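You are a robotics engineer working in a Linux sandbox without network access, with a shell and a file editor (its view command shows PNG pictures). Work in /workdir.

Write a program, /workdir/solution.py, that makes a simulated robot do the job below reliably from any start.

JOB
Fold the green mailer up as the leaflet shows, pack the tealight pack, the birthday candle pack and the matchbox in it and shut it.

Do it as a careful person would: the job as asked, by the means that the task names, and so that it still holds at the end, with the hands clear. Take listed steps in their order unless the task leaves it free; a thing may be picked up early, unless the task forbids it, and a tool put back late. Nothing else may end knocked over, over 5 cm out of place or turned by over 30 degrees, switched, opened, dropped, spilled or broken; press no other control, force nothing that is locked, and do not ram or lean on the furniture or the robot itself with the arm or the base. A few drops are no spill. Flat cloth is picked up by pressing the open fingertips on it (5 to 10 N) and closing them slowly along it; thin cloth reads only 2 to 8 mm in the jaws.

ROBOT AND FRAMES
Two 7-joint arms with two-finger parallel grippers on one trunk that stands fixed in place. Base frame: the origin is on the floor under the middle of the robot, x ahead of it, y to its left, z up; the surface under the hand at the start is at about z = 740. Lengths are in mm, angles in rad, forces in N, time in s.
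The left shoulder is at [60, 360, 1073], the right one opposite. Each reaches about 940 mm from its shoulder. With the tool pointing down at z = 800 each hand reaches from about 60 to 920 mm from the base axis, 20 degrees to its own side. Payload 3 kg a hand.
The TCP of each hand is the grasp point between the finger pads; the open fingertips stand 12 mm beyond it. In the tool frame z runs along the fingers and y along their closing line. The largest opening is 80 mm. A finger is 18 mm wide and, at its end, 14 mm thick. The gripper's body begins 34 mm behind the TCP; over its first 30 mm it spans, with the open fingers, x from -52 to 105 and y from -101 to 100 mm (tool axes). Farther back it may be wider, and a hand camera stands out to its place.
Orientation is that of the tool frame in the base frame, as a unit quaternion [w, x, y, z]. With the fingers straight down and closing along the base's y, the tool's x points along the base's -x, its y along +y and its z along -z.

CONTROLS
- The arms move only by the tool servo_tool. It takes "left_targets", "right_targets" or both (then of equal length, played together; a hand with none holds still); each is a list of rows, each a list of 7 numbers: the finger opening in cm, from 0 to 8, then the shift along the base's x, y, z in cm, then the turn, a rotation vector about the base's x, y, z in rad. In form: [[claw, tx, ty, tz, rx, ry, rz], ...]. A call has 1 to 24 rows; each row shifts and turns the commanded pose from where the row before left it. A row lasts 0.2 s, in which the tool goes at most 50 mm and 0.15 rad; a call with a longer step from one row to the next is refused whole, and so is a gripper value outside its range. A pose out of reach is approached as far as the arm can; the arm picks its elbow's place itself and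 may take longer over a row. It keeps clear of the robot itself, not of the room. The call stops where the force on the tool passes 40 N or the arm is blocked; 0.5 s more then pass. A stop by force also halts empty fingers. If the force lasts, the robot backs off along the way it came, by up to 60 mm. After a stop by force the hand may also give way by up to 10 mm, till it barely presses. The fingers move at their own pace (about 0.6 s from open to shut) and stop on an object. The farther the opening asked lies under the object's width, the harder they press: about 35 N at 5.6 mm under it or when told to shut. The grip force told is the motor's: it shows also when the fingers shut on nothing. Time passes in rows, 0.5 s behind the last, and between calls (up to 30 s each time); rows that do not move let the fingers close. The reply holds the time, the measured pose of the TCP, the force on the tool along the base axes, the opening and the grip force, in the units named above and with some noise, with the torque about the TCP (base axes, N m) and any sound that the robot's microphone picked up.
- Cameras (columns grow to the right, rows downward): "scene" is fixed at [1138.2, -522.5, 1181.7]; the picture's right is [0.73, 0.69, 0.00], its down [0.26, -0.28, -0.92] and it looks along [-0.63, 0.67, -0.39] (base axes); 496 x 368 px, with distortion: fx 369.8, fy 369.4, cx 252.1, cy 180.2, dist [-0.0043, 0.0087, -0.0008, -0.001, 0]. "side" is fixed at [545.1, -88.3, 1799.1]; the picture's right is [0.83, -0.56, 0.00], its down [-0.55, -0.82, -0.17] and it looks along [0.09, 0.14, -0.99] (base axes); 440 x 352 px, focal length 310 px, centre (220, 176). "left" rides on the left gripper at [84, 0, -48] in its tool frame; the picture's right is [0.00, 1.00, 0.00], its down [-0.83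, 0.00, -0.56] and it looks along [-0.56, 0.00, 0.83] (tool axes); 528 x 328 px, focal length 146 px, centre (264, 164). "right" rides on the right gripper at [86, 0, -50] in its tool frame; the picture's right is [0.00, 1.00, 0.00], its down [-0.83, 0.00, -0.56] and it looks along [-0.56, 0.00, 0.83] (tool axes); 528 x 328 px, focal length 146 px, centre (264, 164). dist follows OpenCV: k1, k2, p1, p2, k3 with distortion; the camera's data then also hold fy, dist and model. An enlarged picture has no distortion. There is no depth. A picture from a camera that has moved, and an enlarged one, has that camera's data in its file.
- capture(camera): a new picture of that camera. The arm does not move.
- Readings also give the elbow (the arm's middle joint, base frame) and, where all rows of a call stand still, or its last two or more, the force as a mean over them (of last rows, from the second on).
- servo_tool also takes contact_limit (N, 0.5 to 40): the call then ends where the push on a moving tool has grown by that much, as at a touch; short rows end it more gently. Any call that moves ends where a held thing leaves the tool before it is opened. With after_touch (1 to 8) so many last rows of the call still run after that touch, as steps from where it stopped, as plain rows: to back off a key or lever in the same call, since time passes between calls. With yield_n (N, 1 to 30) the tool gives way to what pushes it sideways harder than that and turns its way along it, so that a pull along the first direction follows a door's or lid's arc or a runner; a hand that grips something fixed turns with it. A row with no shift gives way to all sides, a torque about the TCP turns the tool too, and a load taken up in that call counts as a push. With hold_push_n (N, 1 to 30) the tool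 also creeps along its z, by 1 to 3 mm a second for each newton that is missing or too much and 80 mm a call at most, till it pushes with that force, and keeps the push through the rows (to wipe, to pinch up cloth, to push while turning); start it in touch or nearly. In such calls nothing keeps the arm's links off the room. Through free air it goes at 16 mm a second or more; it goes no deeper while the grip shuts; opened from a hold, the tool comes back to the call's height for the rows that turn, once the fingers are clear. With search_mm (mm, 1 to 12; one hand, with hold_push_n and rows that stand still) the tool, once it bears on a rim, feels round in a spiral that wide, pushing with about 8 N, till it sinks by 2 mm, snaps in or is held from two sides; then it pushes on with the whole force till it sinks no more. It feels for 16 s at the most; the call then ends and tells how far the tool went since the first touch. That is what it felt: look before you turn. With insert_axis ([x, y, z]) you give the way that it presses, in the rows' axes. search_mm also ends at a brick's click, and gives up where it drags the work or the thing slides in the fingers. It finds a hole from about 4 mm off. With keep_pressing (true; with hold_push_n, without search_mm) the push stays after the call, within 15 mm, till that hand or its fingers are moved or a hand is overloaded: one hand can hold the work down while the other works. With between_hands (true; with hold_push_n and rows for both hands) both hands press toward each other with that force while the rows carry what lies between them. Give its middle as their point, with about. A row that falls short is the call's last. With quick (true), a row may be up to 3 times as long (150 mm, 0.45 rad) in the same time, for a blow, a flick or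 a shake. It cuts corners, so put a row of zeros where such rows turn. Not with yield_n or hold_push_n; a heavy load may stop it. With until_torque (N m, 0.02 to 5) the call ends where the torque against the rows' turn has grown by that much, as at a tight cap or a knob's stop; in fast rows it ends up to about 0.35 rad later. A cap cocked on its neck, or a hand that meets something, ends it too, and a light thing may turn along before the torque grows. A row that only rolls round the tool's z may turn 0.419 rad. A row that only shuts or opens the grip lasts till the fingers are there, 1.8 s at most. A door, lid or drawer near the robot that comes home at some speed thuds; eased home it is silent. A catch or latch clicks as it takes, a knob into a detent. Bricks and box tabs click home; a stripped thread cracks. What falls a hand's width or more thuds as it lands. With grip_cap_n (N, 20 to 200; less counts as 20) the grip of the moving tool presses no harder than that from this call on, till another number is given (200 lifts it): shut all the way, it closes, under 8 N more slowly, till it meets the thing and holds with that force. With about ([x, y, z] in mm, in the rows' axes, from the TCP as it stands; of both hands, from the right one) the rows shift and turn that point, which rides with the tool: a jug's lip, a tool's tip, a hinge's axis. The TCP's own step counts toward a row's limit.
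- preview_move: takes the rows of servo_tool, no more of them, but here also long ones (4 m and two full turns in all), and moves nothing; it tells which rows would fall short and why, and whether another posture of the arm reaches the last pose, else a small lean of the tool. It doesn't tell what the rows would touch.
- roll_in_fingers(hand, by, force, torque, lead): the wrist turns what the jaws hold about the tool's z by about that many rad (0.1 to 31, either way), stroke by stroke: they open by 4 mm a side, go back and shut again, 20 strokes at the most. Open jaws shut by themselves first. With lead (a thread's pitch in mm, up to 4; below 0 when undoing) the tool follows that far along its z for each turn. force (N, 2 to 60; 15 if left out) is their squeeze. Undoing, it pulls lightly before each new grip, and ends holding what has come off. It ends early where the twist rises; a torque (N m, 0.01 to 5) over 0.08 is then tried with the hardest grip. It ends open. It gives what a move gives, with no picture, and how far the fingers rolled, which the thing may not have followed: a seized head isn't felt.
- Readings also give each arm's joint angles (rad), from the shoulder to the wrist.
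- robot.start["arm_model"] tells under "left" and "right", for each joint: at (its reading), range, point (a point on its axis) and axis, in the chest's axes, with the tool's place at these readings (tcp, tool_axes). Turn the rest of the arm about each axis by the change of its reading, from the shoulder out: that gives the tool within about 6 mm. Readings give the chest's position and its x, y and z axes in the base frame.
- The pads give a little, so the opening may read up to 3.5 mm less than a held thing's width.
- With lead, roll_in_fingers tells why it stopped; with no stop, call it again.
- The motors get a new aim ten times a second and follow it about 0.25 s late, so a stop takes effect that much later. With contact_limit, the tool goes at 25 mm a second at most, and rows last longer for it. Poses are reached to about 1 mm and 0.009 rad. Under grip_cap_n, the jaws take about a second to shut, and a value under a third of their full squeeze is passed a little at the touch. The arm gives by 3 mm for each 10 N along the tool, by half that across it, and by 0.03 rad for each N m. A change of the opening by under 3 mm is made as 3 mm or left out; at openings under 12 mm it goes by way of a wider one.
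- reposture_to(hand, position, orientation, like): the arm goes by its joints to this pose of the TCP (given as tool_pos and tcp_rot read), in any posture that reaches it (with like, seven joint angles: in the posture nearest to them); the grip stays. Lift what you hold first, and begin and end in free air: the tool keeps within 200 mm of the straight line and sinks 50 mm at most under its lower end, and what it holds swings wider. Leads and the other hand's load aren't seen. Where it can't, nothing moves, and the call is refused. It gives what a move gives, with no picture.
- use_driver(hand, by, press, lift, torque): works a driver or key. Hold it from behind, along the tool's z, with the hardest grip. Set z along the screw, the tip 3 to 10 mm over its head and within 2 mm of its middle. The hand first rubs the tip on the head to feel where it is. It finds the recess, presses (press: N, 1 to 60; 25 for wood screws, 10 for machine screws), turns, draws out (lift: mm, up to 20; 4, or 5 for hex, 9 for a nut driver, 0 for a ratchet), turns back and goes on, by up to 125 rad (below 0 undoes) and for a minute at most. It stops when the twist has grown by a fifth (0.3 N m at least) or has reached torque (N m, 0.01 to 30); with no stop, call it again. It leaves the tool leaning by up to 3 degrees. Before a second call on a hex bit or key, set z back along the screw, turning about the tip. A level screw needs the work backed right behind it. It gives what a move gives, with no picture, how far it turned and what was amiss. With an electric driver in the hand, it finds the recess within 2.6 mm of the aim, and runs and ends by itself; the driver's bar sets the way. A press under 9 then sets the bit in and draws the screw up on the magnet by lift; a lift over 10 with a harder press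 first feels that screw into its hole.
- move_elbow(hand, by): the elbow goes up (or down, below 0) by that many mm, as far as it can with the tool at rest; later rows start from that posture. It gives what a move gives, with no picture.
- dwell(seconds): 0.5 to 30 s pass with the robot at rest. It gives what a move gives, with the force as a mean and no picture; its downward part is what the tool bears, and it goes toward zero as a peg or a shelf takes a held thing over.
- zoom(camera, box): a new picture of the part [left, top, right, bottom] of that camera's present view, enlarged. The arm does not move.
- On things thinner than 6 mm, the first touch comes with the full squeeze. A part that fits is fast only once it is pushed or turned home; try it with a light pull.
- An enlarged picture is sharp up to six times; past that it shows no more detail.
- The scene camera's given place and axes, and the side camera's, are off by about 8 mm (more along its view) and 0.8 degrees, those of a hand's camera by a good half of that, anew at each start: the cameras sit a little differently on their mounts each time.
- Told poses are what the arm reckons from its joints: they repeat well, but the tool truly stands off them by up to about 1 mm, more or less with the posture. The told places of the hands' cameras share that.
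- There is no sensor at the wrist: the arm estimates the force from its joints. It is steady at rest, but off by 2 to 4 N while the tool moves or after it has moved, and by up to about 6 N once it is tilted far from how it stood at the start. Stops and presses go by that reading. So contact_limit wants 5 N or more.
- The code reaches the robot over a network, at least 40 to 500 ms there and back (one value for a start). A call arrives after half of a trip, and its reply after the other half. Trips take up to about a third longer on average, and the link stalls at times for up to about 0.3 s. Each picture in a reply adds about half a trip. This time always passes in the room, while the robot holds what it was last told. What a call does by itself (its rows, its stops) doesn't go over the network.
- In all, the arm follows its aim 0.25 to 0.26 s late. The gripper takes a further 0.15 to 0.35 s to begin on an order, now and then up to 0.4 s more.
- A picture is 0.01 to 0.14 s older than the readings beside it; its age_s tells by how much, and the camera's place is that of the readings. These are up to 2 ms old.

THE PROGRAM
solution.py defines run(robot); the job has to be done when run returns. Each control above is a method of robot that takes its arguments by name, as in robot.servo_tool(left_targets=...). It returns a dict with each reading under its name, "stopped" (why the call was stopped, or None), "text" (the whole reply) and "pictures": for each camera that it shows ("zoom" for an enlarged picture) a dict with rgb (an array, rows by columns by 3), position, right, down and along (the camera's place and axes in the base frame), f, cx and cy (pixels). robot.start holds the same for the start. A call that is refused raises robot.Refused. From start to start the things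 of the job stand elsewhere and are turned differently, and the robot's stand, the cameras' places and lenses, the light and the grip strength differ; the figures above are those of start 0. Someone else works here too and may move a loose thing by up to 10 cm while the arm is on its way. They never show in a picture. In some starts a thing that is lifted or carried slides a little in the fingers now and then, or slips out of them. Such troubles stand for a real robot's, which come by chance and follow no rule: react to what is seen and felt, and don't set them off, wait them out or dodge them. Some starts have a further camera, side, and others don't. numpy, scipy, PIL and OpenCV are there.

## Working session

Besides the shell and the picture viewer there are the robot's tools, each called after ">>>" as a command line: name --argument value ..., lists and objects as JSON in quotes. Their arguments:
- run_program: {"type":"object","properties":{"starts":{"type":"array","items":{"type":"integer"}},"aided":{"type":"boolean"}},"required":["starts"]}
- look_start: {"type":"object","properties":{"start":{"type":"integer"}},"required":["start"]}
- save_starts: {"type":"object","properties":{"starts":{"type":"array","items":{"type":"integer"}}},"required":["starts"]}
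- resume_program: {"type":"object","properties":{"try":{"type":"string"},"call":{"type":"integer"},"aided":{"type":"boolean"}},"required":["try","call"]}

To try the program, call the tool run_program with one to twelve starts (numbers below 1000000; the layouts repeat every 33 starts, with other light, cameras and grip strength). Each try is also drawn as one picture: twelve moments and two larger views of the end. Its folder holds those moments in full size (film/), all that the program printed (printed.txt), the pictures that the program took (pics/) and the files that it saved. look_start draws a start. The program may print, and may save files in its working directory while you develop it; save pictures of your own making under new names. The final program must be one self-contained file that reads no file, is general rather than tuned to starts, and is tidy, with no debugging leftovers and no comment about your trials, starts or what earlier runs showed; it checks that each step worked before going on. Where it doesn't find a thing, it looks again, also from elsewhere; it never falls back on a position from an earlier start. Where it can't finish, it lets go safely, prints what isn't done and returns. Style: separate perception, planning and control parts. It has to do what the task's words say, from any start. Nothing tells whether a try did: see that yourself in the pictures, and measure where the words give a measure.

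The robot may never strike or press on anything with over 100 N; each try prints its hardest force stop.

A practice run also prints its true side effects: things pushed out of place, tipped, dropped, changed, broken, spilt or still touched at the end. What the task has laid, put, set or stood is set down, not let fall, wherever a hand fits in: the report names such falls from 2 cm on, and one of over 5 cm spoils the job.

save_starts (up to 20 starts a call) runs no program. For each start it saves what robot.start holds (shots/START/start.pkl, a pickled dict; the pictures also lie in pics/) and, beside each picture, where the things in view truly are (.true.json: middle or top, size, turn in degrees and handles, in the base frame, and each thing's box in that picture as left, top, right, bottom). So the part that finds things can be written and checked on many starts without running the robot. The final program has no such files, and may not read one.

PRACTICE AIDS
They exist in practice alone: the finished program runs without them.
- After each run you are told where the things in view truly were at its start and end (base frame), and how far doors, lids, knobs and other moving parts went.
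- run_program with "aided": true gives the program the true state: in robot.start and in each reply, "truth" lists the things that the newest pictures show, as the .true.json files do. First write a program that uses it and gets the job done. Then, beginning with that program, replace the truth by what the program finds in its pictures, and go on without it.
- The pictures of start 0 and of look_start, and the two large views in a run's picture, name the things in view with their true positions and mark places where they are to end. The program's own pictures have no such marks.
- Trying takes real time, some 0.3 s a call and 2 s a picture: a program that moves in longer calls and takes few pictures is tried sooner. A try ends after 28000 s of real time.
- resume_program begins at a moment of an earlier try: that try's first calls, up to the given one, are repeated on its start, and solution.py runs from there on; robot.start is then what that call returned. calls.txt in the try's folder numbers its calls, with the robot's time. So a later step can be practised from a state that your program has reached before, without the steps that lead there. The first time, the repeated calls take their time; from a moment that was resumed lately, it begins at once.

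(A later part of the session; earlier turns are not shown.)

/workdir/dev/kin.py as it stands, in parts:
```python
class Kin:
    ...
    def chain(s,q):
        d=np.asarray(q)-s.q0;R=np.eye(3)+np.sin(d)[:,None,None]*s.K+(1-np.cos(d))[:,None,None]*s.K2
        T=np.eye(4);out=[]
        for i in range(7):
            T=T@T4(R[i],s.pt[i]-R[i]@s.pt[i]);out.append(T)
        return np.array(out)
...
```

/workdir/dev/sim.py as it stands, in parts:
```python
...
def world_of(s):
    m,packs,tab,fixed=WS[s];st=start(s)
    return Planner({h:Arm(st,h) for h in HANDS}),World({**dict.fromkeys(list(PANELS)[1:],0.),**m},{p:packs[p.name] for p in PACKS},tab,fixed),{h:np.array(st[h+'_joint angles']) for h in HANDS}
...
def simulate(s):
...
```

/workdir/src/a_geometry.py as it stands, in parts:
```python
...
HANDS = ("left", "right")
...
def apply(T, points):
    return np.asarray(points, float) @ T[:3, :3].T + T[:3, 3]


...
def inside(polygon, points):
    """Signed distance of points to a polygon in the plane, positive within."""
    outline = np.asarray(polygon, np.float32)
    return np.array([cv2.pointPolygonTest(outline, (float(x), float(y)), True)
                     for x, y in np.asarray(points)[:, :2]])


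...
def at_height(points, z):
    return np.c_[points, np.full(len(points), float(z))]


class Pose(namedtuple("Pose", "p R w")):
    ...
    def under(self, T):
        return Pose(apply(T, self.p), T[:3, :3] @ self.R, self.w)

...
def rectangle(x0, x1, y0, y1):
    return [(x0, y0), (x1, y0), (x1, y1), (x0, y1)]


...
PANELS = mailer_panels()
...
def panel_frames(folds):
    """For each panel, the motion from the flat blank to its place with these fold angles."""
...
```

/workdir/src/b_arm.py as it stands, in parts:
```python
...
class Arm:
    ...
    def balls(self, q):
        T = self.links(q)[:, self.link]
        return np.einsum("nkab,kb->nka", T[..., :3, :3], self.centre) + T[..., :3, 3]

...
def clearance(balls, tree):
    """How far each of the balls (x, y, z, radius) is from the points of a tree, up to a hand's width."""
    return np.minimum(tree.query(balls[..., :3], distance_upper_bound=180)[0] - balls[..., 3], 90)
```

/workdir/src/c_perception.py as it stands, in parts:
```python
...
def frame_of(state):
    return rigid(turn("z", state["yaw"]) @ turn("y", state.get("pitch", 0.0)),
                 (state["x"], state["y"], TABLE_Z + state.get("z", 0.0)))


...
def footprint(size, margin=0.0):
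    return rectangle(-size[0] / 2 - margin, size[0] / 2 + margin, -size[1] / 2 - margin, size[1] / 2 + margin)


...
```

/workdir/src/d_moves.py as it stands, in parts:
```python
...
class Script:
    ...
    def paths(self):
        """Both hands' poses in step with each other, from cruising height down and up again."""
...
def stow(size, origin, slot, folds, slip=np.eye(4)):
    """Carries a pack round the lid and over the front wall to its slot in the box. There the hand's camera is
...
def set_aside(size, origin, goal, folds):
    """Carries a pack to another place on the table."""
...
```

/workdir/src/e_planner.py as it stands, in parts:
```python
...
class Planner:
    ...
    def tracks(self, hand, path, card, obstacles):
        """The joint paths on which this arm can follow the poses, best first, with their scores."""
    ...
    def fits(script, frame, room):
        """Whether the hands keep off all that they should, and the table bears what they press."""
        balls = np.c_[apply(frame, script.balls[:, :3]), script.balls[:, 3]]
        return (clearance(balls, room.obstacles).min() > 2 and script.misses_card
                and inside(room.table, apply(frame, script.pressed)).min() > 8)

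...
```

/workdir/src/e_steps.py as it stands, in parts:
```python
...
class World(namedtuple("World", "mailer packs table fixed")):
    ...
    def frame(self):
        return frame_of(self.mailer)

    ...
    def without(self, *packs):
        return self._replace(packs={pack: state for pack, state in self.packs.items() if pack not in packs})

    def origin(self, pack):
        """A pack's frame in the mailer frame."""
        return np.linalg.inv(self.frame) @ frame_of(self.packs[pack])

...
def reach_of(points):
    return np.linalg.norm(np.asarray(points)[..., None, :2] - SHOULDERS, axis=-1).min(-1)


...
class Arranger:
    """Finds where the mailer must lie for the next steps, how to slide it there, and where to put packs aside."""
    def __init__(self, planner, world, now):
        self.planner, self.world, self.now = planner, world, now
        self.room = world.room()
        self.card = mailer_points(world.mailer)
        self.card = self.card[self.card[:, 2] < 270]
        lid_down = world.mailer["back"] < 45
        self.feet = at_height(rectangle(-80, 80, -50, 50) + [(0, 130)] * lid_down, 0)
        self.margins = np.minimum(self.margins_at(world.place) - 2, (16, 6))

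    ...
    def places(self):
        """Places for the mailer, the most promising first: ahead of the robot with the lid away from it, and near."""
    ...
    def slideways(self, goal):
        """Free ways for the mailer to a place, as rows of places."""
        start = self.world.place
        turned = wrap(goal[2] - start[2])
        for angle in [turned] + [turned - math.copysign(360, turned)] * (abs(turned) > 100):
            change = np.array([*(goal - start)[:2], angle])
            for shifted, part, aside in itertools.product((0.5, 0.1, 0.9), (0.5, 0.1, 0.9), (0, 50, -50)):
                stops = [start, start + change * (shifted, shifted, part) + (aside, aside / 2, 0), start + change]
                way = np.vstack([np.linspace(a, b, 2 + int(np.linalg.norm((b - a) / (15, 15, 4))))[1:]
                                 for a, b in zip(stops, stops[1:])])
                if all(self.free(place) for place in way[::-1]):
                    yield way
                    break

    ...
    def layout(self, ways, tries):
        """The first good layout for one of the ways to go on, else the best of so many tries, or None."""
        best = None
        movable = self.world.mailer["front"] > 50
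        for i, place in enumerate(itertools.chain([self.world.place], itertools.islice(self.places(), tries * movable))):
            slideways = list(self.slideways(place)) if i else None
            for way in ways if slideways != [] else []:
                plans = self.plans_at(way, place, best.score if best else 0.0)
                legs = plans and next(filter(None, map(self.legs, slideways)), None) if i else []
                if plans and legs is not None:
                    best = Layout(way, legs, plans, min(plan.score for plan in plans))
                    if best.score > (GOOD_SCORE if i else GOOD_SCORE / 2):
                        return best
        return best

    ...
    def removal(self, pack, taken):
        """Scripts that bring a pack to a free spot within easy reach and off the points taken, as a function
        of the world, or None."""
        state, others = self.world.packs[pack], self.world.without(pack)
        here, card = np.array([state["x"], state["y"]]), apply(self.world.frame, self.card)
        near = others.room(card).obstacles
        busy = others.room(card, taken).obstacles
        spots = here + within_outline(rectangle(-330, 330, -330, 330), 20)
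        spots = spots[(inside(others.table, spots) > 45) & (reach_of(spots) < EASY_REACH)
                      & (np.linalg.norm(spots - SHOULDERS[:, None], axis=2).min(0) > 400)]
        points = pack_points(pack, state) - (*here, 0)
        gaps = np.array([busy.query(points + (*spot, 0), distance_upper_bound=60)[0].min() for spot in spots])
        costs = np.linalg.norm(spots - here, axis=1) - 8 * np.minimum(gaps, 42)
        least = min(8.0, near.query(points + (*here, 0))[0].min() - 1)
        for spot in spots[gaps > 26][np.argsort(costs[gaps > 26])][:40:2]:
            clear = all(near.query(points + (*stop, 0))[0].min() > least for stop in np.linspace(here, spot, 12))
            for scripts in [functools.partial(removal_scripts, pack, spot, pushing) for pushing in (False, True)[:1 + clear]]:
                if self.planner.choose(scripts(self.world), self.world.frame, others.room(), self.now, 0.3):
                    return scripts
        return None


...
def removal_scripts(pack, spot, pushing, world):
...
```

```bash
cd /workdir && cat src/c_perception.py; cat dev/off.py | head -60; cat dev/p1.py
```

```text
# --------------------------------------------------------------- perception
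# Things are found by their colour, in pictures that are laid over each other on
# the table; then the outlines of their models are fitted to all pictures at once.

CAMERA_ERROR = [5.0, 5.0, 10.0, 0.012, 0.012, 0.012, 0.004]


def vote(value, threshold, softness):
    return np.clip((value - threshold) / softness, -1, 1)


COLOURS = {  # votes from -1 to 1, by how much redder and bluer than the table a pixel is
    "green": lambda red, blue: np.minimum(vote(-red, 0.15, 0.1), vote(-blue, -0.3, 0.1)),
    "yellow": lambda red, blue: np.minimum(vote(-blue, 0.16, 0.1), vote(red, -0.17, 0.06)),
    "red": lambda red, blue: np.minimum(vote(red, 0.2, 0.12), vote(blue + 0.7 * red, 0.0, 0.1)),
    "blue": lambda red, blue: np.minimum(vote(blue, 0.16, 0.1), vote(blue - red, 0.25, 0.1)),
    "table": lambda red, blue: vote(-np.hypot(red, blue / 2), -0.065, 0.04),
}


class View:
    """A picture with its camera; pixels that the arms cover have no vote."""

    def __init__(self, camera, picture):
        self.camera, self.rgb = camera, np.asarray(picture["rgb"], np.float32)
        self.position = np.array(picture["position"], float)
        self.axes = np.array([picture[key] for key in ("right", "down", "along")], float)
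        self.f, self.centre = float(picture["f"]), np.array([picture["cx"], picture["cy"]], float) - 0.5
        self.size = np.array(self.rgb.shape[1::-1])
        logs = np.log(cv2.GaussianBlur(self.rgb, (0, 0), 0.7) + 1)
        self.hues = np.dstack([logs[..., 0] - logs[..., 1], logs[..., 2] - logs[..., 1]])
        self.glare = np.float32(self.rgb[..., 0] > 248)
        self.tint, self.free = np.zeros(2), np.ones(self.rgb.shape[:2], np.float32)

    def corrected(self, error):
        """The view with its camera shifted, turned and its focal length scaled."""
        view = copy.copy(self)
        view.position = self.position + np.dot(error[:3], self.axes)
        view.axes = Rotation.from_rotvec(error[3:6]).as_matrix() @ self.axes
        view.f = self.f * math.exp(error[6])
        return view

    def depth(self, points):
        return np.maximum((points - self.position) @ self.axes[2], 1.0)

    def project(self, points):
        return self.centre + self.f * ((points - self.position) @ self.axes[:2].T) / self.depth(points)[..., None]

    def hide(self, balls):
        columns, rows = (np.arange(2, n + 2, 4) - c for n, c in zip(self.size, self.centre))
        rays = np.dstack([*np.meshgrid(columns, rows), np.full((len(rows), len(columns)), self.f)]) @ self.axes
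        rays /= np.linalg.norm(rays, axis=2, keepdims=True)
        offsets = balls[:, :3] - self.position
        tangents = (offsets ** 2).sum(1) - balls[:, 3] ** 2
        outside = tangents > 0
        covered = (rays @ offsets[outside].T > np.sqrt(tangents[outside])).any(2)
        self.free = cv2.resize(1 - covered.astype(np.float32), tuple(self.size), interpolation=cv2.INTER_NEAREST)

    def votes(self, colour):
        red, blue = np.moveaxis(self.hues - self.tint, 2, 0)
        votes = COLOURS[colour](red, blue)
        return np.float32(np.where(votes < 0, 1 - 0.7 * self.glare, 1) * votes * self.free)

    def tints(self, points):
        """The hues of those of the points that can be seen."""
        pixels = self.project(points)[None]
        return sample(self.hues, pixels)[0][sample(self.free - self.glare, pixels)[0] > 0.9]


def sample(image, pixels):
    return cv2.remap(image, np.clip(pixels, -9, 9999).astype(np.float32), None, cv2.INTER_LINEAR)


class TopView:
    """A grid over the table on which the views are averaged."""

    def __init__(self, low, high, cell):
        self.cell = cell
        self.grid = np.stack(np.meshgrid(*(np.arange(a, b, cell) for a, b in zip(low, high)), indexing="ij"), -1)

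    def votes(self, views, colour, height):
        points = np.dstack([self.grid, np.full(self.grid.shape[:2], TABLE_Z + height)])
        total, count = 0.0, 0.5
        for view in views:
            pixels = view.project(points)
            total, count = total + sample(view.votes(colour), pixels), count + sample(view.free, pixels)
        return total / count

    def search(self, layers, yaws, allowed=True):
        """The best place for a pattern, and its score. A layer is a map of votes with points and their weights."""
        reach = math.ceil(max(np.linalg.norm(points, axis=1).max() for _, points, _ in layers) / self.cell)
        best = (-math.inf, None)
        for yaw in yaws:
            score = 0.0
            for votes, points, weights in layers:
                kernel = np.zeros((2 * reach + 1,) * 2, np.float32)
                cells = np.round(points @ turn("z", yaw)[:2, :2].T / self.cell).astype(int) + reach
                np.add.at(kernel, tuple(cells.T), weights)
                score = score + cv2.filter2D(np.float32(votes), -1, kernel, borderType=cv2.BORDER_CONSTANT)
            score = np.where(allowed, score, -1.0)
            at = np.unravel_index(np.argmax(score), score.shape)
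            if score[at] > best[0]:
                best = (float(score[at]), dict(zip(("x", "y", "yaw"), (*self.grid[at], float(yaw)))))
        return best


def pattern(outlines, spacing, margin):
    """Points within some outlines, and in a band round them."""
    corners = np.vstack(outlines)
    (x0, y0), (x1, y1) = corners.min(0) - margin, corners.max(0) + margin
    points = within_outline(rectangle(x0, x1, y0, y1), spacing)
    depth = np.max([inside(outline, points) for outline in outlines], 0)
    return points[depth >= 0], points[(depth < -margin / 4) & (depth > -margin)]


def evenly(points, total):
    return points, np.full(len(points), total / len(points))


def frame_of(state):
    return rigid(turn("z", state["yaw"]) @ turn("y", state.get("pitch", 0.0)),
                 (state["x"], state["y"], TABLE_Z + state.get("z", 0.0)))


class Shape:
    """Flat faces of one colour on rigid parts. parts gives their frames for a state;
    a face is the number of its part and its corners, anticlockwise from outside."""

    def __init__(self, colour, parts, faces, spacing):
        self.colour, self.parts = colour, parts
        self.corners = np.vstack([corners for _, corners in faces])
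        self.corner_part = np.concatenate([[part] * len(corners) for part, corners in faces])
        self.cuts = np.cumsum([len(corners) for _, corners in faces])[:-1]
        edges = [(face, part, a + (b - a) * t, unit(b - a))
                 for face, (part, corners) in enumerate(faces) for a, b in zip(corners, np.roll(corners, -1, 0))
                 for t in np.linspace(0, 1, 2 * max(1, round(np.linalg.norm(b - a) / spacing)) + 1)[1::2]]
        self.face, self.part, self.points, self.tangents = (np.array(column) for column in zip(*edges))

    @staticmethod
    def place(frames, points):
        return np.einsum("nab,nb->na", frames[:, :3, :3], points) + frames[:, :3, 3]

    def hull(self, state):
        return self.place(self.parts(state)[self.corner_part], self.corners)

    def draw(self, view, hull):
        """The silhouette in a view, and which faces look at the camera."""
        mask, facing = np.zeros(view.free.shape, np.uint8), []
        for polygon in np.split(np.clip(view.project(hull), -3000, 3000), self.cuts):
            facing.append(cv2.contourArea(np.float32(polygon), True) < 0)
            cv2.fillPoly(mask, [np.int32(np.round(polygon * 16))], 1, shift=4)
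        return mask, np.array(facing)

    def edges(self, view, votes, state, reach):
        """The points on the silhouette's rim that can be seen, their normals in the picture,
        and the pixels where the colour ends (nan where it does not, within reach)."""
        frames = self.parts(state)[self.part]
        points = self.place(frames, self.points)
        pixels = view.project(points)
        along = view.project(self.place(frames, self.points + self.tangents)) - pixels
        normals = along[:, ::-1] * (-1, 1) / np.maximum(np.linalg.norm(along, axis=1), 1e-6)[:, None]
        scale = view.f / view.depth(points)
        mask, facing = self.draw(view, self.hull(state))
        probes = pixels[:, None] + normals[:, None] * (np.outer(scale, (-3, 0, 3.5, 6)) + (-1, 0, 1.5, 2))[..., None]
        filled = sample(np.float32(mask), probes) > 0.5
        seen = (sample(view.free, probes) > 0.9).all(1) & (sample(view.glare, probes)[:, 0] * (sample(votes, probes)[:, 0] < 0) < 0.5)
        chosen = np.flatnonzero(facing[self.face] & filled[:, 0] & ~filled[:, 2:].any(1) & seen)
        if not len(chosen):
            return chosen, np.zeros((0, 2)), np.zeros((0, 2))
        pixels, normals, scale = pixels[chosen], normals[chosen], np.median(scale[chosen])
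        side, span = round(3 + 4 * scale), round(2 + 2 * reach * scale)
        offsets = np.arange(-span - side, span + side + 1) / 2
        lines = pixels[:, None] + normals[:, None] * offsets[:, None]
        means = ndimage.uniform_filter1d(sample(votes, lines), side, axis=1)
        inner, outer = np.roll(means, side // 2 + 1, 1), np.roll(means, -(side // 2) - 1, 1)
        step = np.where((np.abs(offsets) <= span / 2) & (inner > 0.1) & (outer < -0.1), inner - outer, -1)
        at = np.argmax(step - 0.6 * np.abs(offsets) / span, 1)
        change = (np.gradient(sample(view.rgb, lines), axis=1) ** 2).sum(2)
        found = offsets[at]
        for _ in range(3):
            weights = change * np.exp(-((offsets - found[:, None]) / 1.5) ** 2) + 1e-9 * (offsets == offsets[at, None])
            found = weights @ offsets / weights.sum(1)
        found[step[np.arange(len(at)), at] < 0.7] = np.nan
        return chosen, normals, pixels + normals * found[:, None]


def mailer_shape():
    def parts(state):
        return frame_of(state) @ np.array(list(panel_frames(state).values()))

    faces = []
    for part, panel in enumerate(PANELS.values()):
        outline = np.array(panel.outline, np.float32)
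        outline = outline if cv2.contourArea(outline, True) > 0 else outline[::-1]
        faces += [(part, at_height(outline, CARD)), (part, at_height(outline[::-1], 0))]
    return Shape("green", parts, faces, 7)


def pack_shape(colour, size):
    outline = np.array(footprint(size))
    top, bottom = at_height(outline, size[2]), at_height(outline, 0)
    sides = [np.array([bottom[i - 1], bottom[i], top[i], top[i - 1]]) for i in range(4)]
    return Shape(colour, lambda state: frame_of(state)[None], [(0, face) for face in [top, bottom[::-1]] + sides], 4)


def camera_error(state, camera):
    return np.array([state.get((camera, k), 0.0) for k in range(len(CAMERA_ERROR))])


Fit = namedtuple("Fit", "state spread agreement points")


def fit(shape, state, free, views, reaches=(10, 6, 3, 3)):
    """Fits a shape's silhouette to the views. free tells, for the entries of the state that may change,
    by about how much; entries (camera, k) correct the cameras."""
    names, sigma = list(free), np.array(list(free.values()), float)
    first = np.array([state.get(name, 0.0) for name in names])
    votes = [view.votes(shape.colour) for view in views]
    calibrated = {name[0] for name in names if isinstance(name, tuple)}

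    def unpack(x):
        now = {**state, **dict(zip(names, first + x * sigma))}
        return now, [v.corrected(camera_error(now, v.camera)) if v.camera in calibrated else v for v in views]

    def misfits(x):
        now, cameras = unpack(x)
        frames, parts = shape.parts(now), [np.zeros(0)]
        for view, (chosen, normals, targets) in zip(cameras, edges):
            points = shape.place(frames[shape.part[chosen]], shape.points[chosen])
            pixel = view.depth(points) / view.f
            parts.append(((view.project(points) - targets) * normals).sum(1) * pixel / np.hypot(0.7, 0.5 * pixel))
        return np.concatenate(parts)

    x = np.zeros(len(names))
    for reach in reaches:
        now, cameras = unpack(x)
        edges = [shape.edges(view, vote_map, now, reach) for view, vote_map in zip(cameras, votes)]
        raw = misfits(x)
        errors = raw[np.isfinite(raw)]
        slopes = np.array([(misfits(x + 1e-3 * d) - raw)[np.isfinite(raw)] / 1e-3 for d in np.eye(len(x))])
        step = np.zeros(len(x))
        for width in np.geomspace(reach, reach / 3, 5):
            weighted = slopes * 0.2 / (1 + ((errors + step @ slopes) / width) ** 2) ** 2
            normal = weighted @ slopes.T + np.eye(len(x))
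            step = -np.linalg.solve(normal, weighted @ errors + x)
        x = x + step
    close = np.abs(misfits(x)) < 2.5
    spread = np.sqrt(np.diag(np.linalg.inv(normal))) * sigma
    return Fit(unpack(x)[0], dict(zip(names, spread)), close.sum() / max(len(close), 1), int(close.sum()))


def scan(shape, state, choices, views, rounds=1):
    """Tries the given changes of the state, one entry after the other, for the silhouette with the most votes."""
    votes = [view.votes(shape.colour) for view in views]

    def merit(trial):
        hull = shape.hull(trial)
        return sum(cv2.mean(vote_map * shape.draw(view, hull)[0])[0] * vote_map.size
                   * min(view.depth(hull).mean() / view.f, 1.5) ** 2 for view, vote_map in zip(views, votes))

    for name, changes in list(choices.items()) * rounds:
        value = state.get(name, 0.0)
        change = max(changes, key=lambda change: merit({**state, name: value + change}) - 3 * abs(change))
        state = {**state, name: value + change}
    return state


MAILER = mailer_shape()
WORKSPACE = (100, -900), (1200, 900)


def find_blank(views):
    """The rough place of the flat blank, and a score up to 1."""
    top = TopView(*WORKSPACE, 8)
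    card, around = pattern([panel.outline for panel in PANELS.values()], 8, 30)
    votes = top.votes(views, "green", CARD)
    return top.search([(votes, *evenly(card, 0.5)), (votes, *evenly(around, -0.5))], range(-180, 180, 4))


def table_tint(views, blank):
    """The table's hue as these views show it: round the blank or, before that is found, ahead of the robot."""
    if blank:
        points = apply(frame_of(blank), at_height(pattern([panel.outline for panel in PANELS.values()], 8, 70)[1], 0))
    else:
        points = at_height(within_outline(rectangle(350, 850, -400, 400), 20), TABLE_Z)
    tints = np.vstack([view.tints(points) for view in views])
    return np.median(tints, 0) if len(tints) > 30 else None


def find_leaflet(views):
    """Points all over the leaflet on its stand, which is known by its dark green drawings."""
    def row(height, drawings, gaps, weight):
        votes, y = top.votes(views, "green", height), height / 2
        return [(votes, *evenly(np.array([(x, y) for a, b in spans for x in range(a, b, 6)]), total))
                for spans, total in ((drawings, weight), (gaps, -weight)) if spans]

    top = TopView(WORKSPACE[0], (1400, WORKSPACE[1][1]), 10)
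    layers = (row(52, [(-165, -110), (-30, 30), (90, 180)], [(-215, -190), (-85, -55), (55, 72), (195, 215)], 0.3)
              + row(200, [(-175, -110)], [(-70, -20)], 0.08) + row(105, [], [(-200, 200)], 0.12) + row(8, [], [(-200, 200)], 0.12))
    score, place = top.search(layers, range(-180, 180, 3))
    sheet = [(x, z / 2, z) for x in range(-210, 211, 15) for z in range(0, 271, 15)]
    return apply(frame_of(place), sheet) if score > 0.35 else np.zeros((0, 3))


def find_table(views, blank):
    """The outline of the table near the blank, from the two edges at right angles where its colour ends."""
    def edge(angles):
        near, values, cuts = cells[counted], votes[counted], []
        for angle in angles:
            strips = (near @ heading(angle)[:2] / 4 + 150).astype(int)
            beyond, at = np.cumsum(np.bincount(strips, values, 301)[::-1])[::-1], np.arange(155, 280)
            contrast = beyond[at - 6] - 2 * beyond[at] + beyond[at + 6]
            cuts.append((contrast.max(), angle, 4 * (at[np.argmax(contrast)] - 150)))
        return max(cuts)

    centre = np.array([blank["x"], blank["y"]])
    top = TopView(centre - 600, centre + 600, 4)
    votes, cells = top.votes(views, "table", 0).ravel(), top.grid.reshape(-1, 2) - centre
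    counted = (top.votes(views, "green", CARD).ravel() < 0) & (np.linalg.norm(cells, axis=1) < 590)
    outline, angles = np.float32(centre + rectangle(-900, 900, -900, 900)), range(75, 286)
    for _ in range(2):
        contrast, angle, distance = edge(angles)
        if contrast < 150:
            break
        counted &= cells @ heading(angle)[:2] < distance - 12
        half = apply(on_table(*centre, angle), at_height(rectangle(-3000, distance, -3000, 3000), 0))[:, :2]
        outline = cv2.intersectConvexConvex(outline, np.float32(half))[1][:, 0]
        angles = [a for a in angles if abs(abs(a - angle) - 90) <= 1]
    return outline


Pack = namedtuple("Pack", "name colour size")
PACKS = [Pack("birthday candle pack", "red", (95, 40, 17)), Pack("tealight pack", "yellow", (82, 42, 19)),
         Pack("matchbox", "blue", (53, 36, 16))]


def footprint(size, margin=0.0):
    return rectangle(-size[0] / 2 - margin, size[0] / 2 + margin, -size[1] / 2 - margin, size[1] / 2 + margin)


def find_pack(pack, views, low, high, allowed, floor=0.0):
    """The rough place of a pack that lies flat at the height floor, and a score up to 1.
    allowed tells for points of the plane whether it may lie there."""
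    top = TopView(low, high, 4)
    face, around = pattern([footprint(pack.size)], 4, 24)
    layers = [(top.votes(views, pack.colour, floor + pack.size[2]), *evenly(face, 0.55)),
              (top.votes(views, pack.colour, floor + pack.size[2] / 2), *evenly(around, -0.45))]
    score, place = top.search(layers, range(-90, 90, 9), allowed(top.grid.reshape(-1, 2)).reshape(top.grid.shape[:2]))
    return score, {**place, "z": floor}


def find_cloth(views, table, packs):
    """Points all over the yellow towel; packs are the outlines of the packs."""
    top = TopView(*WORKSPACE, 8)
    yellow = top.votes(views, "yellow", 8) > 0.1
    cells = top.grid.reshape(-1, 2)
    for outline in packs:
        yellow[yellow] = inside(outline, top.grid[yellow]) < -14
    labels, count = ndimage.label(ndimage.binary_closing(yellow, iterations=2))
    large = np.flatnonzero(np.bincount(labels.ravel()) > 60)[1:]
    cells = cells[np.isin(labels.ravel(), large)]
    cells = cells[inside(table, cells) > 20]
    return np.vstack([at_height(cells, TABLE_Z + 5), at_height(cells[::2], TABLE_Z + 30)])
# offline tools
import glob,pickle,json,time
for _f in sorted(glob.glob('/workdir/src/[a-g]_*.py')): exec(compile(open(_f).read(),_f,'exec'))
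np.set_printoptions(precision=1,suppress=True,linewidth=200)
rot=turn
_g=open('/workdir/dev/geo.py').read();exec(_g[:_g.index('# panel:')]);exec(_g[_g.index('def draw'):])
def start(s): return pickle.load(open(f'/workdir/shots/{s}/start.pkl','rb'))
def things(s):
    T={}
    for c in('scene','side'): T.update({t['name']:t for t in json.load(open(f'/workdir/shots/{s}/pics/000_{c}.true.json'))['things']})
    return T
def tframe(s):
    m=things(s)['green mailer'];return on_table(*m['centre'][:2],m['yaw'])
def HB(P):
    B=hand_boxes(max(P.w,0));S=np.diag([1.,-1,1])
    for k in('nose','plug'): c,A,h=B[k];B[k+'2']=(S@c,S@A@S,h)
    return place(B,P.R,P.p)
FINE={n:at_height(np.vstack([along_outline(p.outline,3),within_outline(p.outline,5)]),1.5) for n,p in PANELS.items()}
def cardgap(P,folds,skip=()):
    A=HB(P);best={}
    for n,T in panel_frames(folds).items():
        pts=apply(T,FINE[n])
        for k,b in A.items():
            if k in skip: continue
            d=sd(b,pts).min()-1.5
            if d<best.get(n,(1e9,))[0]: best[n]=(round(float(d),1),k)
    return sorted([(v[0],n,v[1]) for n,v in best.items()])[:3]
def check(script):
    S=script.sketch();low=min(lowest(HB(P)) for path in S.values() for P in path)
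    hh=min(clear(HB(a),HB(b)) for a,b in list(zip(S['work'],S['hold']))[::2]) if 'hold' in S else None
    print('lowest',low,'hands',hh)
def survey(make,starts=range(20)):
    out=[];t=time.time()
    for s in starts:
        st=start(s);pl=Planner(st);now={h:np.array(st[h+'_joint angles']) for h in HANDS};sc=make()
        p=pl.choose(sc,tframe(s),now)
        out.append('%d:%s'%(s,'-' if p is None else '%d%s%.1f'%(sc.index(p.script),p.hands['work'][0],p.score)))
    print(' '.join(out),'%.1fs each'%((time.time()-t)/len(out)))
def explain(pl,p,frame):
    card=apply(frame,p.script.card_points());B={}
    for h,H in p.postures.items():
        a=pl.arms[h];b=a.balls(H);B[h]=b;L=(a.link>=2)&(a.link<6)
        print(h,'q0',H[0].round(1).tolist(),'free %.2f'%a.freedom(H).min(),'table %.0f'%((b[:,L,2]-a.radius[L]).min()-740),'own %.0f'%a.own_gap(b).min(),'card %.0f'%gap(b[:,L],a.radius[L],card,np.zeros(len(card))).min(),'speed %.2f'%np.abs(np.diff(H,axis=0)).max())
    if len(B)==2: print('apart %.0f'%pl.arms_gap(pl.arms['left'],B['left'],pl.arms['right'],B['right']).min(),'score %.2f'%p.score)
def show(make,s,frame=None):
    st=start(s);pl=Planner(st);now={h:np.array(st[h+'_joint angles']) for h in HANDS};frame=tframe(s) if frame is None else frame
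    p=pl.choose(make,frame,now)
    if p: explain(pl,p,frame)
    else: print('none')
def why(script,frame,s=0):
    pl=Planner(start(s));sk=script.sketch()
    paths=subdivide({r:[p.under(frame) for p in path] for r,path in sk.items()},60,.25)
    for role,path in paths.items():
        path=[sk[role][0].under(frame)]+path
        for h in HANDS:
            a=pl.arms[h];o=''
            for P in path[::2]:
                q=a.postures(P);o+='.' if not len(q) else str(int(np.clip(a.freedom(q).max()*10,0,9)))
            t=pl.tracks(h,path,apply(frame,script.card_points()))
            print(role,h[0],o,None if t is None else round(t[2][0],2))
exec(open('/workdir/dev/off.py').read())
np.set_printoptions(precision=2)
def calib(s,folder='077'):
    d,V=survey_views(s,folder);F=d['frame']
    first=[v for v in V if v.tag=='start full']
    for v in first: v.tint=np.median(v.tints(at_height(within_outline(rectangle(350,850,-400,400),20),740)),0)
    sc,st=find_blank(first)
    ring=apply(frame_of(st),at_height(pattern([p.outline for p in PANELS.values()],8,60)[1],0))
    for cam in {v.camera for v in V}:
        t=np.median(np.vstack([v.tints(ring) for v in V if v.camera==cam]),0)
        for v in V:
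            if v.camera==cam: v.tint=t
    Z=[v for v in V if v.tag.endswith('zoom')]
    free={'x':20,'y':20,'yaw':5};free.update({(c,k):e*(1 if c in HANDS else 2) for c in {v.camera for v in V} for k,e in enumerate(CAMERA_ERROR)})
    f=fit(MAILER,st,free,Z,(25,20,12,8,5,3,3))
    print(s,'fit',np.array([f.state['x']-F[0,3],f.state['y']-F[1,3],wrap(f.state['yaw']-yaw_of(F))]),'%.2f'%f.agreement,f.points)
    return d,[v.corrected(camera_error(f.state,v.camera)) for v in V],f
```

```bash
cd /workdir && python3 - <<'E'
import re
p='src/e_steps.py';s=open(p).read()
s=s.replace("[turned] + [turned - math.copysign(360, turned)] * (abs(turned) > 100):","(turned, turned - math.copysign(360, turned))[:2 if abs(turned) > 100 else 1]:")
s=s.replace("""        lid_down = world.mailer["back"] < 45
        self.feet = at_height(rectangle(-80, 80, -50, 50) + [(0, 130)] * lid_down, 0)""","""        self.feet = at_height(rectangle(-80, 80, -50, 50) + [(0, 130 if world.mailer["back"] < 45 else 0)], 0)""")
s=s.replace("""        movable = self.world.mailer["front"] > 50
        for i, place in enumerate(itertools.chain([self.world.place], itertools.islice(self.places(), tries * movable))):""","""        elsewhere = itertools.islice(self.places(), tries if self.world.mailer["front"] > 50 else 0)
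        for i, place in enumerate(itertools.chain([self.world.place], elsewhere)):""")
s=s.replace("(False, True)[:1 + clear]]","(False, True)[:2 if clear else 1]]")
open(p,'w').write(s)
E
OMP_NUM_THREADS=1 timeout 500 python3 dev/sim.py 8 0 1 2>&1 | tail -20
```

```text
8 front | a wing | back | backE+ | frontE+ | raise+ | roll+ | >560,60,-86 | backE- | frontE- | raise- | roll- | pack tealight | >560,120,-74 | pack candle | FAIL found no way to pack the matchbox 19s
0 front | >535,150,-74 | a wing | back | >535,150,-62 | backE+ | frontE+ | raise+ | roll+ | >560,60,-86 | backE- | frontE- | raise- | roll- | pack tealight | >560,120,-74 | pack candle | FAIL found no way to pack the matchbox 24s
1 front | >535,90,-74 | a wing | back | >560,60,-86 | backE+ | frontE+ | raise+ | roll+ | backE- | frontE- | raise- | roll- | pack tealight | >510,120,-74 | pack candle | move matchbox drag793,-143 | pack matchbox | wing+ | wing- | tuck flap | shut lid 22s
```

```bash
cd /workdir && cat >> dev/off.py <<'E'
def whynot(pl,scripts,w,now,pack=None):
    room=w.without(pack).room();F=w.frame
    for i,sc in enumerate(scripts):
        b=np.c_[apply(F,sc.balls[:,:3]),sc.balls[:,3]]
        o='%d obst %.0f card %d table %.0f'%(i,clearance(b,room.obstacles).min(),sc.misses_card,inside(room.table,apply(F,sc.pressed)).min())
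        if pl.fits(sc,F,room):
            for role,path in sc.paths.items():
                for h in HANDS:
                    t=pl.tracks(h,[p.under(F) for p in path],spatial.cKDTree(apply(F,sc.card)),room.obstacles)
                    o+=' %s%s:%s'%(role[0],h[0],'-' if t is None else '%.2f'%t[2][0])
        print(o)
E
cat > /tmp/t.py <<'E'
__name__='x';exec(open('/workdir/dev/sim.py').read())
for s in(8,0):
    pl,w,now=simulate(s);p=PACKS[2]
    print(w.place,w.packs[p],w.origin(p)[:3,3],reach_of(frame_of(w.packs[p])[:3,3]))
    whynot(pl,stow(p.size,w.origin(p),SLOTS[p],w.mailer),w,now,p)
    whynot(pl,set_aside(p.size,w.origin(p),w.origin(p),w.mailer),w,now,p)
E
OMP_NUM_THREADS=1 python3 /tmp/t.py
```

```text
8 front | a wing | back | backE+ | frontE+ | raise+ | roll+ | >560,60,-86 | backE- | frontE- | raise- | roll- | pack tealight | >560,120,-74 | pack candle | FAIL found no way to pack the matchbox 19s
[560. 120. -74.] {'x': 812.0, 'y': 34.0, 'yaw': 137.0} [152.1 218.5   0. ] 819.621864032433
0 obst 65 card 0 table 145
1 obst 31 card 0 table 145
2 obst 73 card 0 table 145
3 obst 20 card 0 table 145
4 obst 65 card 0 table 145
5 obst 31 card 1 table 145 wl:- wr:-
6 obst 73 card 0 table 145
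7 obst 20 card 1 table 145 wl:- wr:-
8 obst 65 card 0 table 145
9 obst 31 card 0 table 145
10 obst 73 card 0 table 145
11 obst 20 card 0 table 145
0 obst 58 card 1 table 145 wl:- wr:-
1 obst 32 card 1 table 145 wl:- wr:-
2 obst 68 card 1 table 145 wl:- wr:-
3 obst 19 card 1 table 145 wl:- wr:-
0 front | >535,150,-74 | a wing | back | >535,150,-62 | backE+ | frontE+ | raise+ | roll+ | >560,60,-86 | backE- | frontE- | raise- | roll- | pack tealight | >560,120,-74 | pack candle | FAIL found no way to pack the matchbox 23s
[560. 120. -74.] {'x': 760.0, 'y': 27.0, 'yaw': -127.0} [144.5 166.6   0. ] 775.1703038687692
0 obst 44 card 0 table 189
1 obst 45 card 0 table 189
2 obst 43 card 0 table 189
3 obst 46 card 0 table 189
4 obst 44 card 0 table 189
5 obst 45 card 0 table 189
6 obst 43 card 0 table 189
7 obst 46 card 0 table 189
8 obst 44 card 0 table 189
9 obst 45 card 0 table 189
10 obst 43 card 0 table 189
11 obst 46 card 0 table 189
0 obst 44 card 0 table 189
1 obst 44 card 0 table 189
2 obst 43 card 0 table 189
3 obst 45 card 0 table 189
```

```bash
cd /workdir && cat > /tmp/t.py <<'E'
__name__='x';exec(open('/workdir/dev/sim.py').read())
for s in(8,0):
    pl,w,now=simulate(s);p=PACKS[2]
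    st=w.packs[p]
    A=Arranger(pl,w,now)
    print([tuple(int(v) for v in x) for x in itertools.islice(A.places(),25)])
    for spot in ((740,-80),(700,-120)):
        whynot(pl,removal_scripts(p,np.array(spot),True,w),w,now,p)
E
OMP_NUM_THREADS=1 python3 /tmp/t.py
```

```text
8 front | a wing | back | backE+ | frontE+ | raise+ | roll+ | >560,60,-86 | backE- | frontE- | raise- | roll- | pack tealight | >560,120,-74 | pack candle | FAIL found no way to pack the matchbox 19s
[(560, 60, -86), (560, 120, -74), (610, 30, -86), (560, 60, -62), (610, 90, -86), (560, 120, -98), (510, 120, -74), (560, 60, -110), (610, 60, -62), (610, 30, -110), (560, 120, -50), (535, 180, -74), (610, 120, -62), (510, 120, -98), (610, 0, -62), (610, 150, -86), (610, 90, -110), (510, 120, -50), (585, 180, -62), (535, 180, -50), (660, 30, -86), (485, 180, -74), (560, 180, -98), (510, 60, -50), (660, -30, -98)]
0 obst 81 card 0 table 145
1 obst 73 card 0 table 145
2 obst 58 card 0 table 145
3 obst 58 card 0 table 145
4 obst 90 card 0 table 145
5 obst 90 card 0 table 145
6 obst 66 card 0 table 145
7 obst 66 card 0 table 145
8 obst 90 card 0 table 145
9 obst 90 card 0 table 145
10 obst 69 card 0 table 145
11 obst 69 card 0 table 145
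0 obst 81 card 0 table 145
1 obst 73 card 0 table 145
2 obst 58 card 0 table 145
3 obst 58 card 0 table 145
4 obst 90 card 0 table 145
5 obst 90 card 0 table 145
6 obst 66 card 0 table 145
7 obst 66 card 0 table 145
8 obst 90 card 0 table 145
9 obst 90 card 0 table 145
10 obst 69 card 0 table 145
11 obst 69 card 0 table 145
0 front | >535,150,-74 | a wing | back | >535,150,-62 | backE+ | frontE+ | raise+ | roll+ | >560,60,-86 | backE- | frontE- | raise- | roll- | pack tealight | >560,120,-74 | pack candle | FAIL found no way to pack the matchbox 24s
[(560, 60, -86), (560, 120, -74), (560, 0, -86), (610, 30, -86), (560, 60, -62), (610, 90, -86), (560, 120, -98), (560, 0, -110), (510, 60, -86), (610, -30, -98), (510, 120, -74), (560, 60, -110), (610, 60, -62), (610, 30, -110), (560, 120, -50), (560, 0, -62), (610, -30, -74), (535, 180, -74), (610, 120, -62), (510, 60, -62), (510, 120, -98), (610, 150, -86), (610, 90, -110), (510, 60, -110), (510, 120, -50)]
0 obst 70 card 0 table 189
1 obst 70 card 0 table 189
2 obst 45 card 0 table 189
3 obst 45 card 0 table 189
4 obst 74 card 0 table 189
5 obst 74 card 0 table 189
6 obst 52 card 0 table 189
7 obst 52 card 0 table 189
8 obst 77 card 0 table 189
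9 obst 77 card 0 table 189
10 obst 58 card 0 table 189
11 obst 58 card 0 table 189
0 obst 85 card 0 table 189
1 obst 74 card 0 table 189
2 obst 51 card 0 table 189
3 obst 51 card 0 table 189
4 obst 90 card 0 table 189
5 obst 90 card 0 table 189
6 obst 56 card 0 table 189
7 obst 56 card 0 table 189
8 obst 90 card 0 table 189
9 obst 90 card 0 table 189
10 obst 58 card 0 table 189
11 obst 58 card 0 table 189
```

```bash
cd /workdir && cat > dev/drawl.py <<'E'
__name__='x';exec(open('/workdir/dev/sim.py').read())
def drawworld(w,k=.3,title=''):
    im=np.full((int(1100*k),int(1300*k),3),255,np.uint8)
    px=lambda P:np.int32(np.c_[(650-np.asarray(P)[:,1])*k,(1200-np.asarray(P)[:,0])*k])
    cv2.fillPoly(im,[px(w.table)],(225,225,225))
    for u in px(w.fixed): cv2.circle(im,tuple(u.tolist()),1,(90,90,90),-1)
    for n,T in panel_frames(w.mailer).items(): cv2.fillPoly(im,[px(apply(w.frame@T,at_height(PANELS[n].outline,0)))],(90,170,90) if n!='base' else (40,110,40))
    for p,s in w.packs.items(): cv2.fillPoly(im,[px(apply(frame_of(s),at_height(footprint(p.size),0)))],{'red':(0,0,220),'yellow':(0,200,230),'blue':(220,80,0)}[p.colour])
    for c in px(SHOULDERS): cv2.circle(im,tuple(c.tolist()),int(770*k),(200,120,200),1)
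    cv2.putText(im,title,(5,18),0,.6,(0,0,0),1);cv2.rectangle(im,(0,0),im.shape[1::-1],(0,0,0),1)
    return im
E
cat > /tmp/t.py <<'E'
exec(open('/workdir/dev/drawl.py').read())
I=[drawworld(world_of(s)[1],.25,str(s)) for s in range(20)]
cv2.imwrite('/tmp/m.png',np.vstack([np.hstack(I[i:i+5]) for i in range(0,20,5)]))
E
OMP_NUM_THREADS=1 python3 /tmp/t.py
```

```text
(no output)
```

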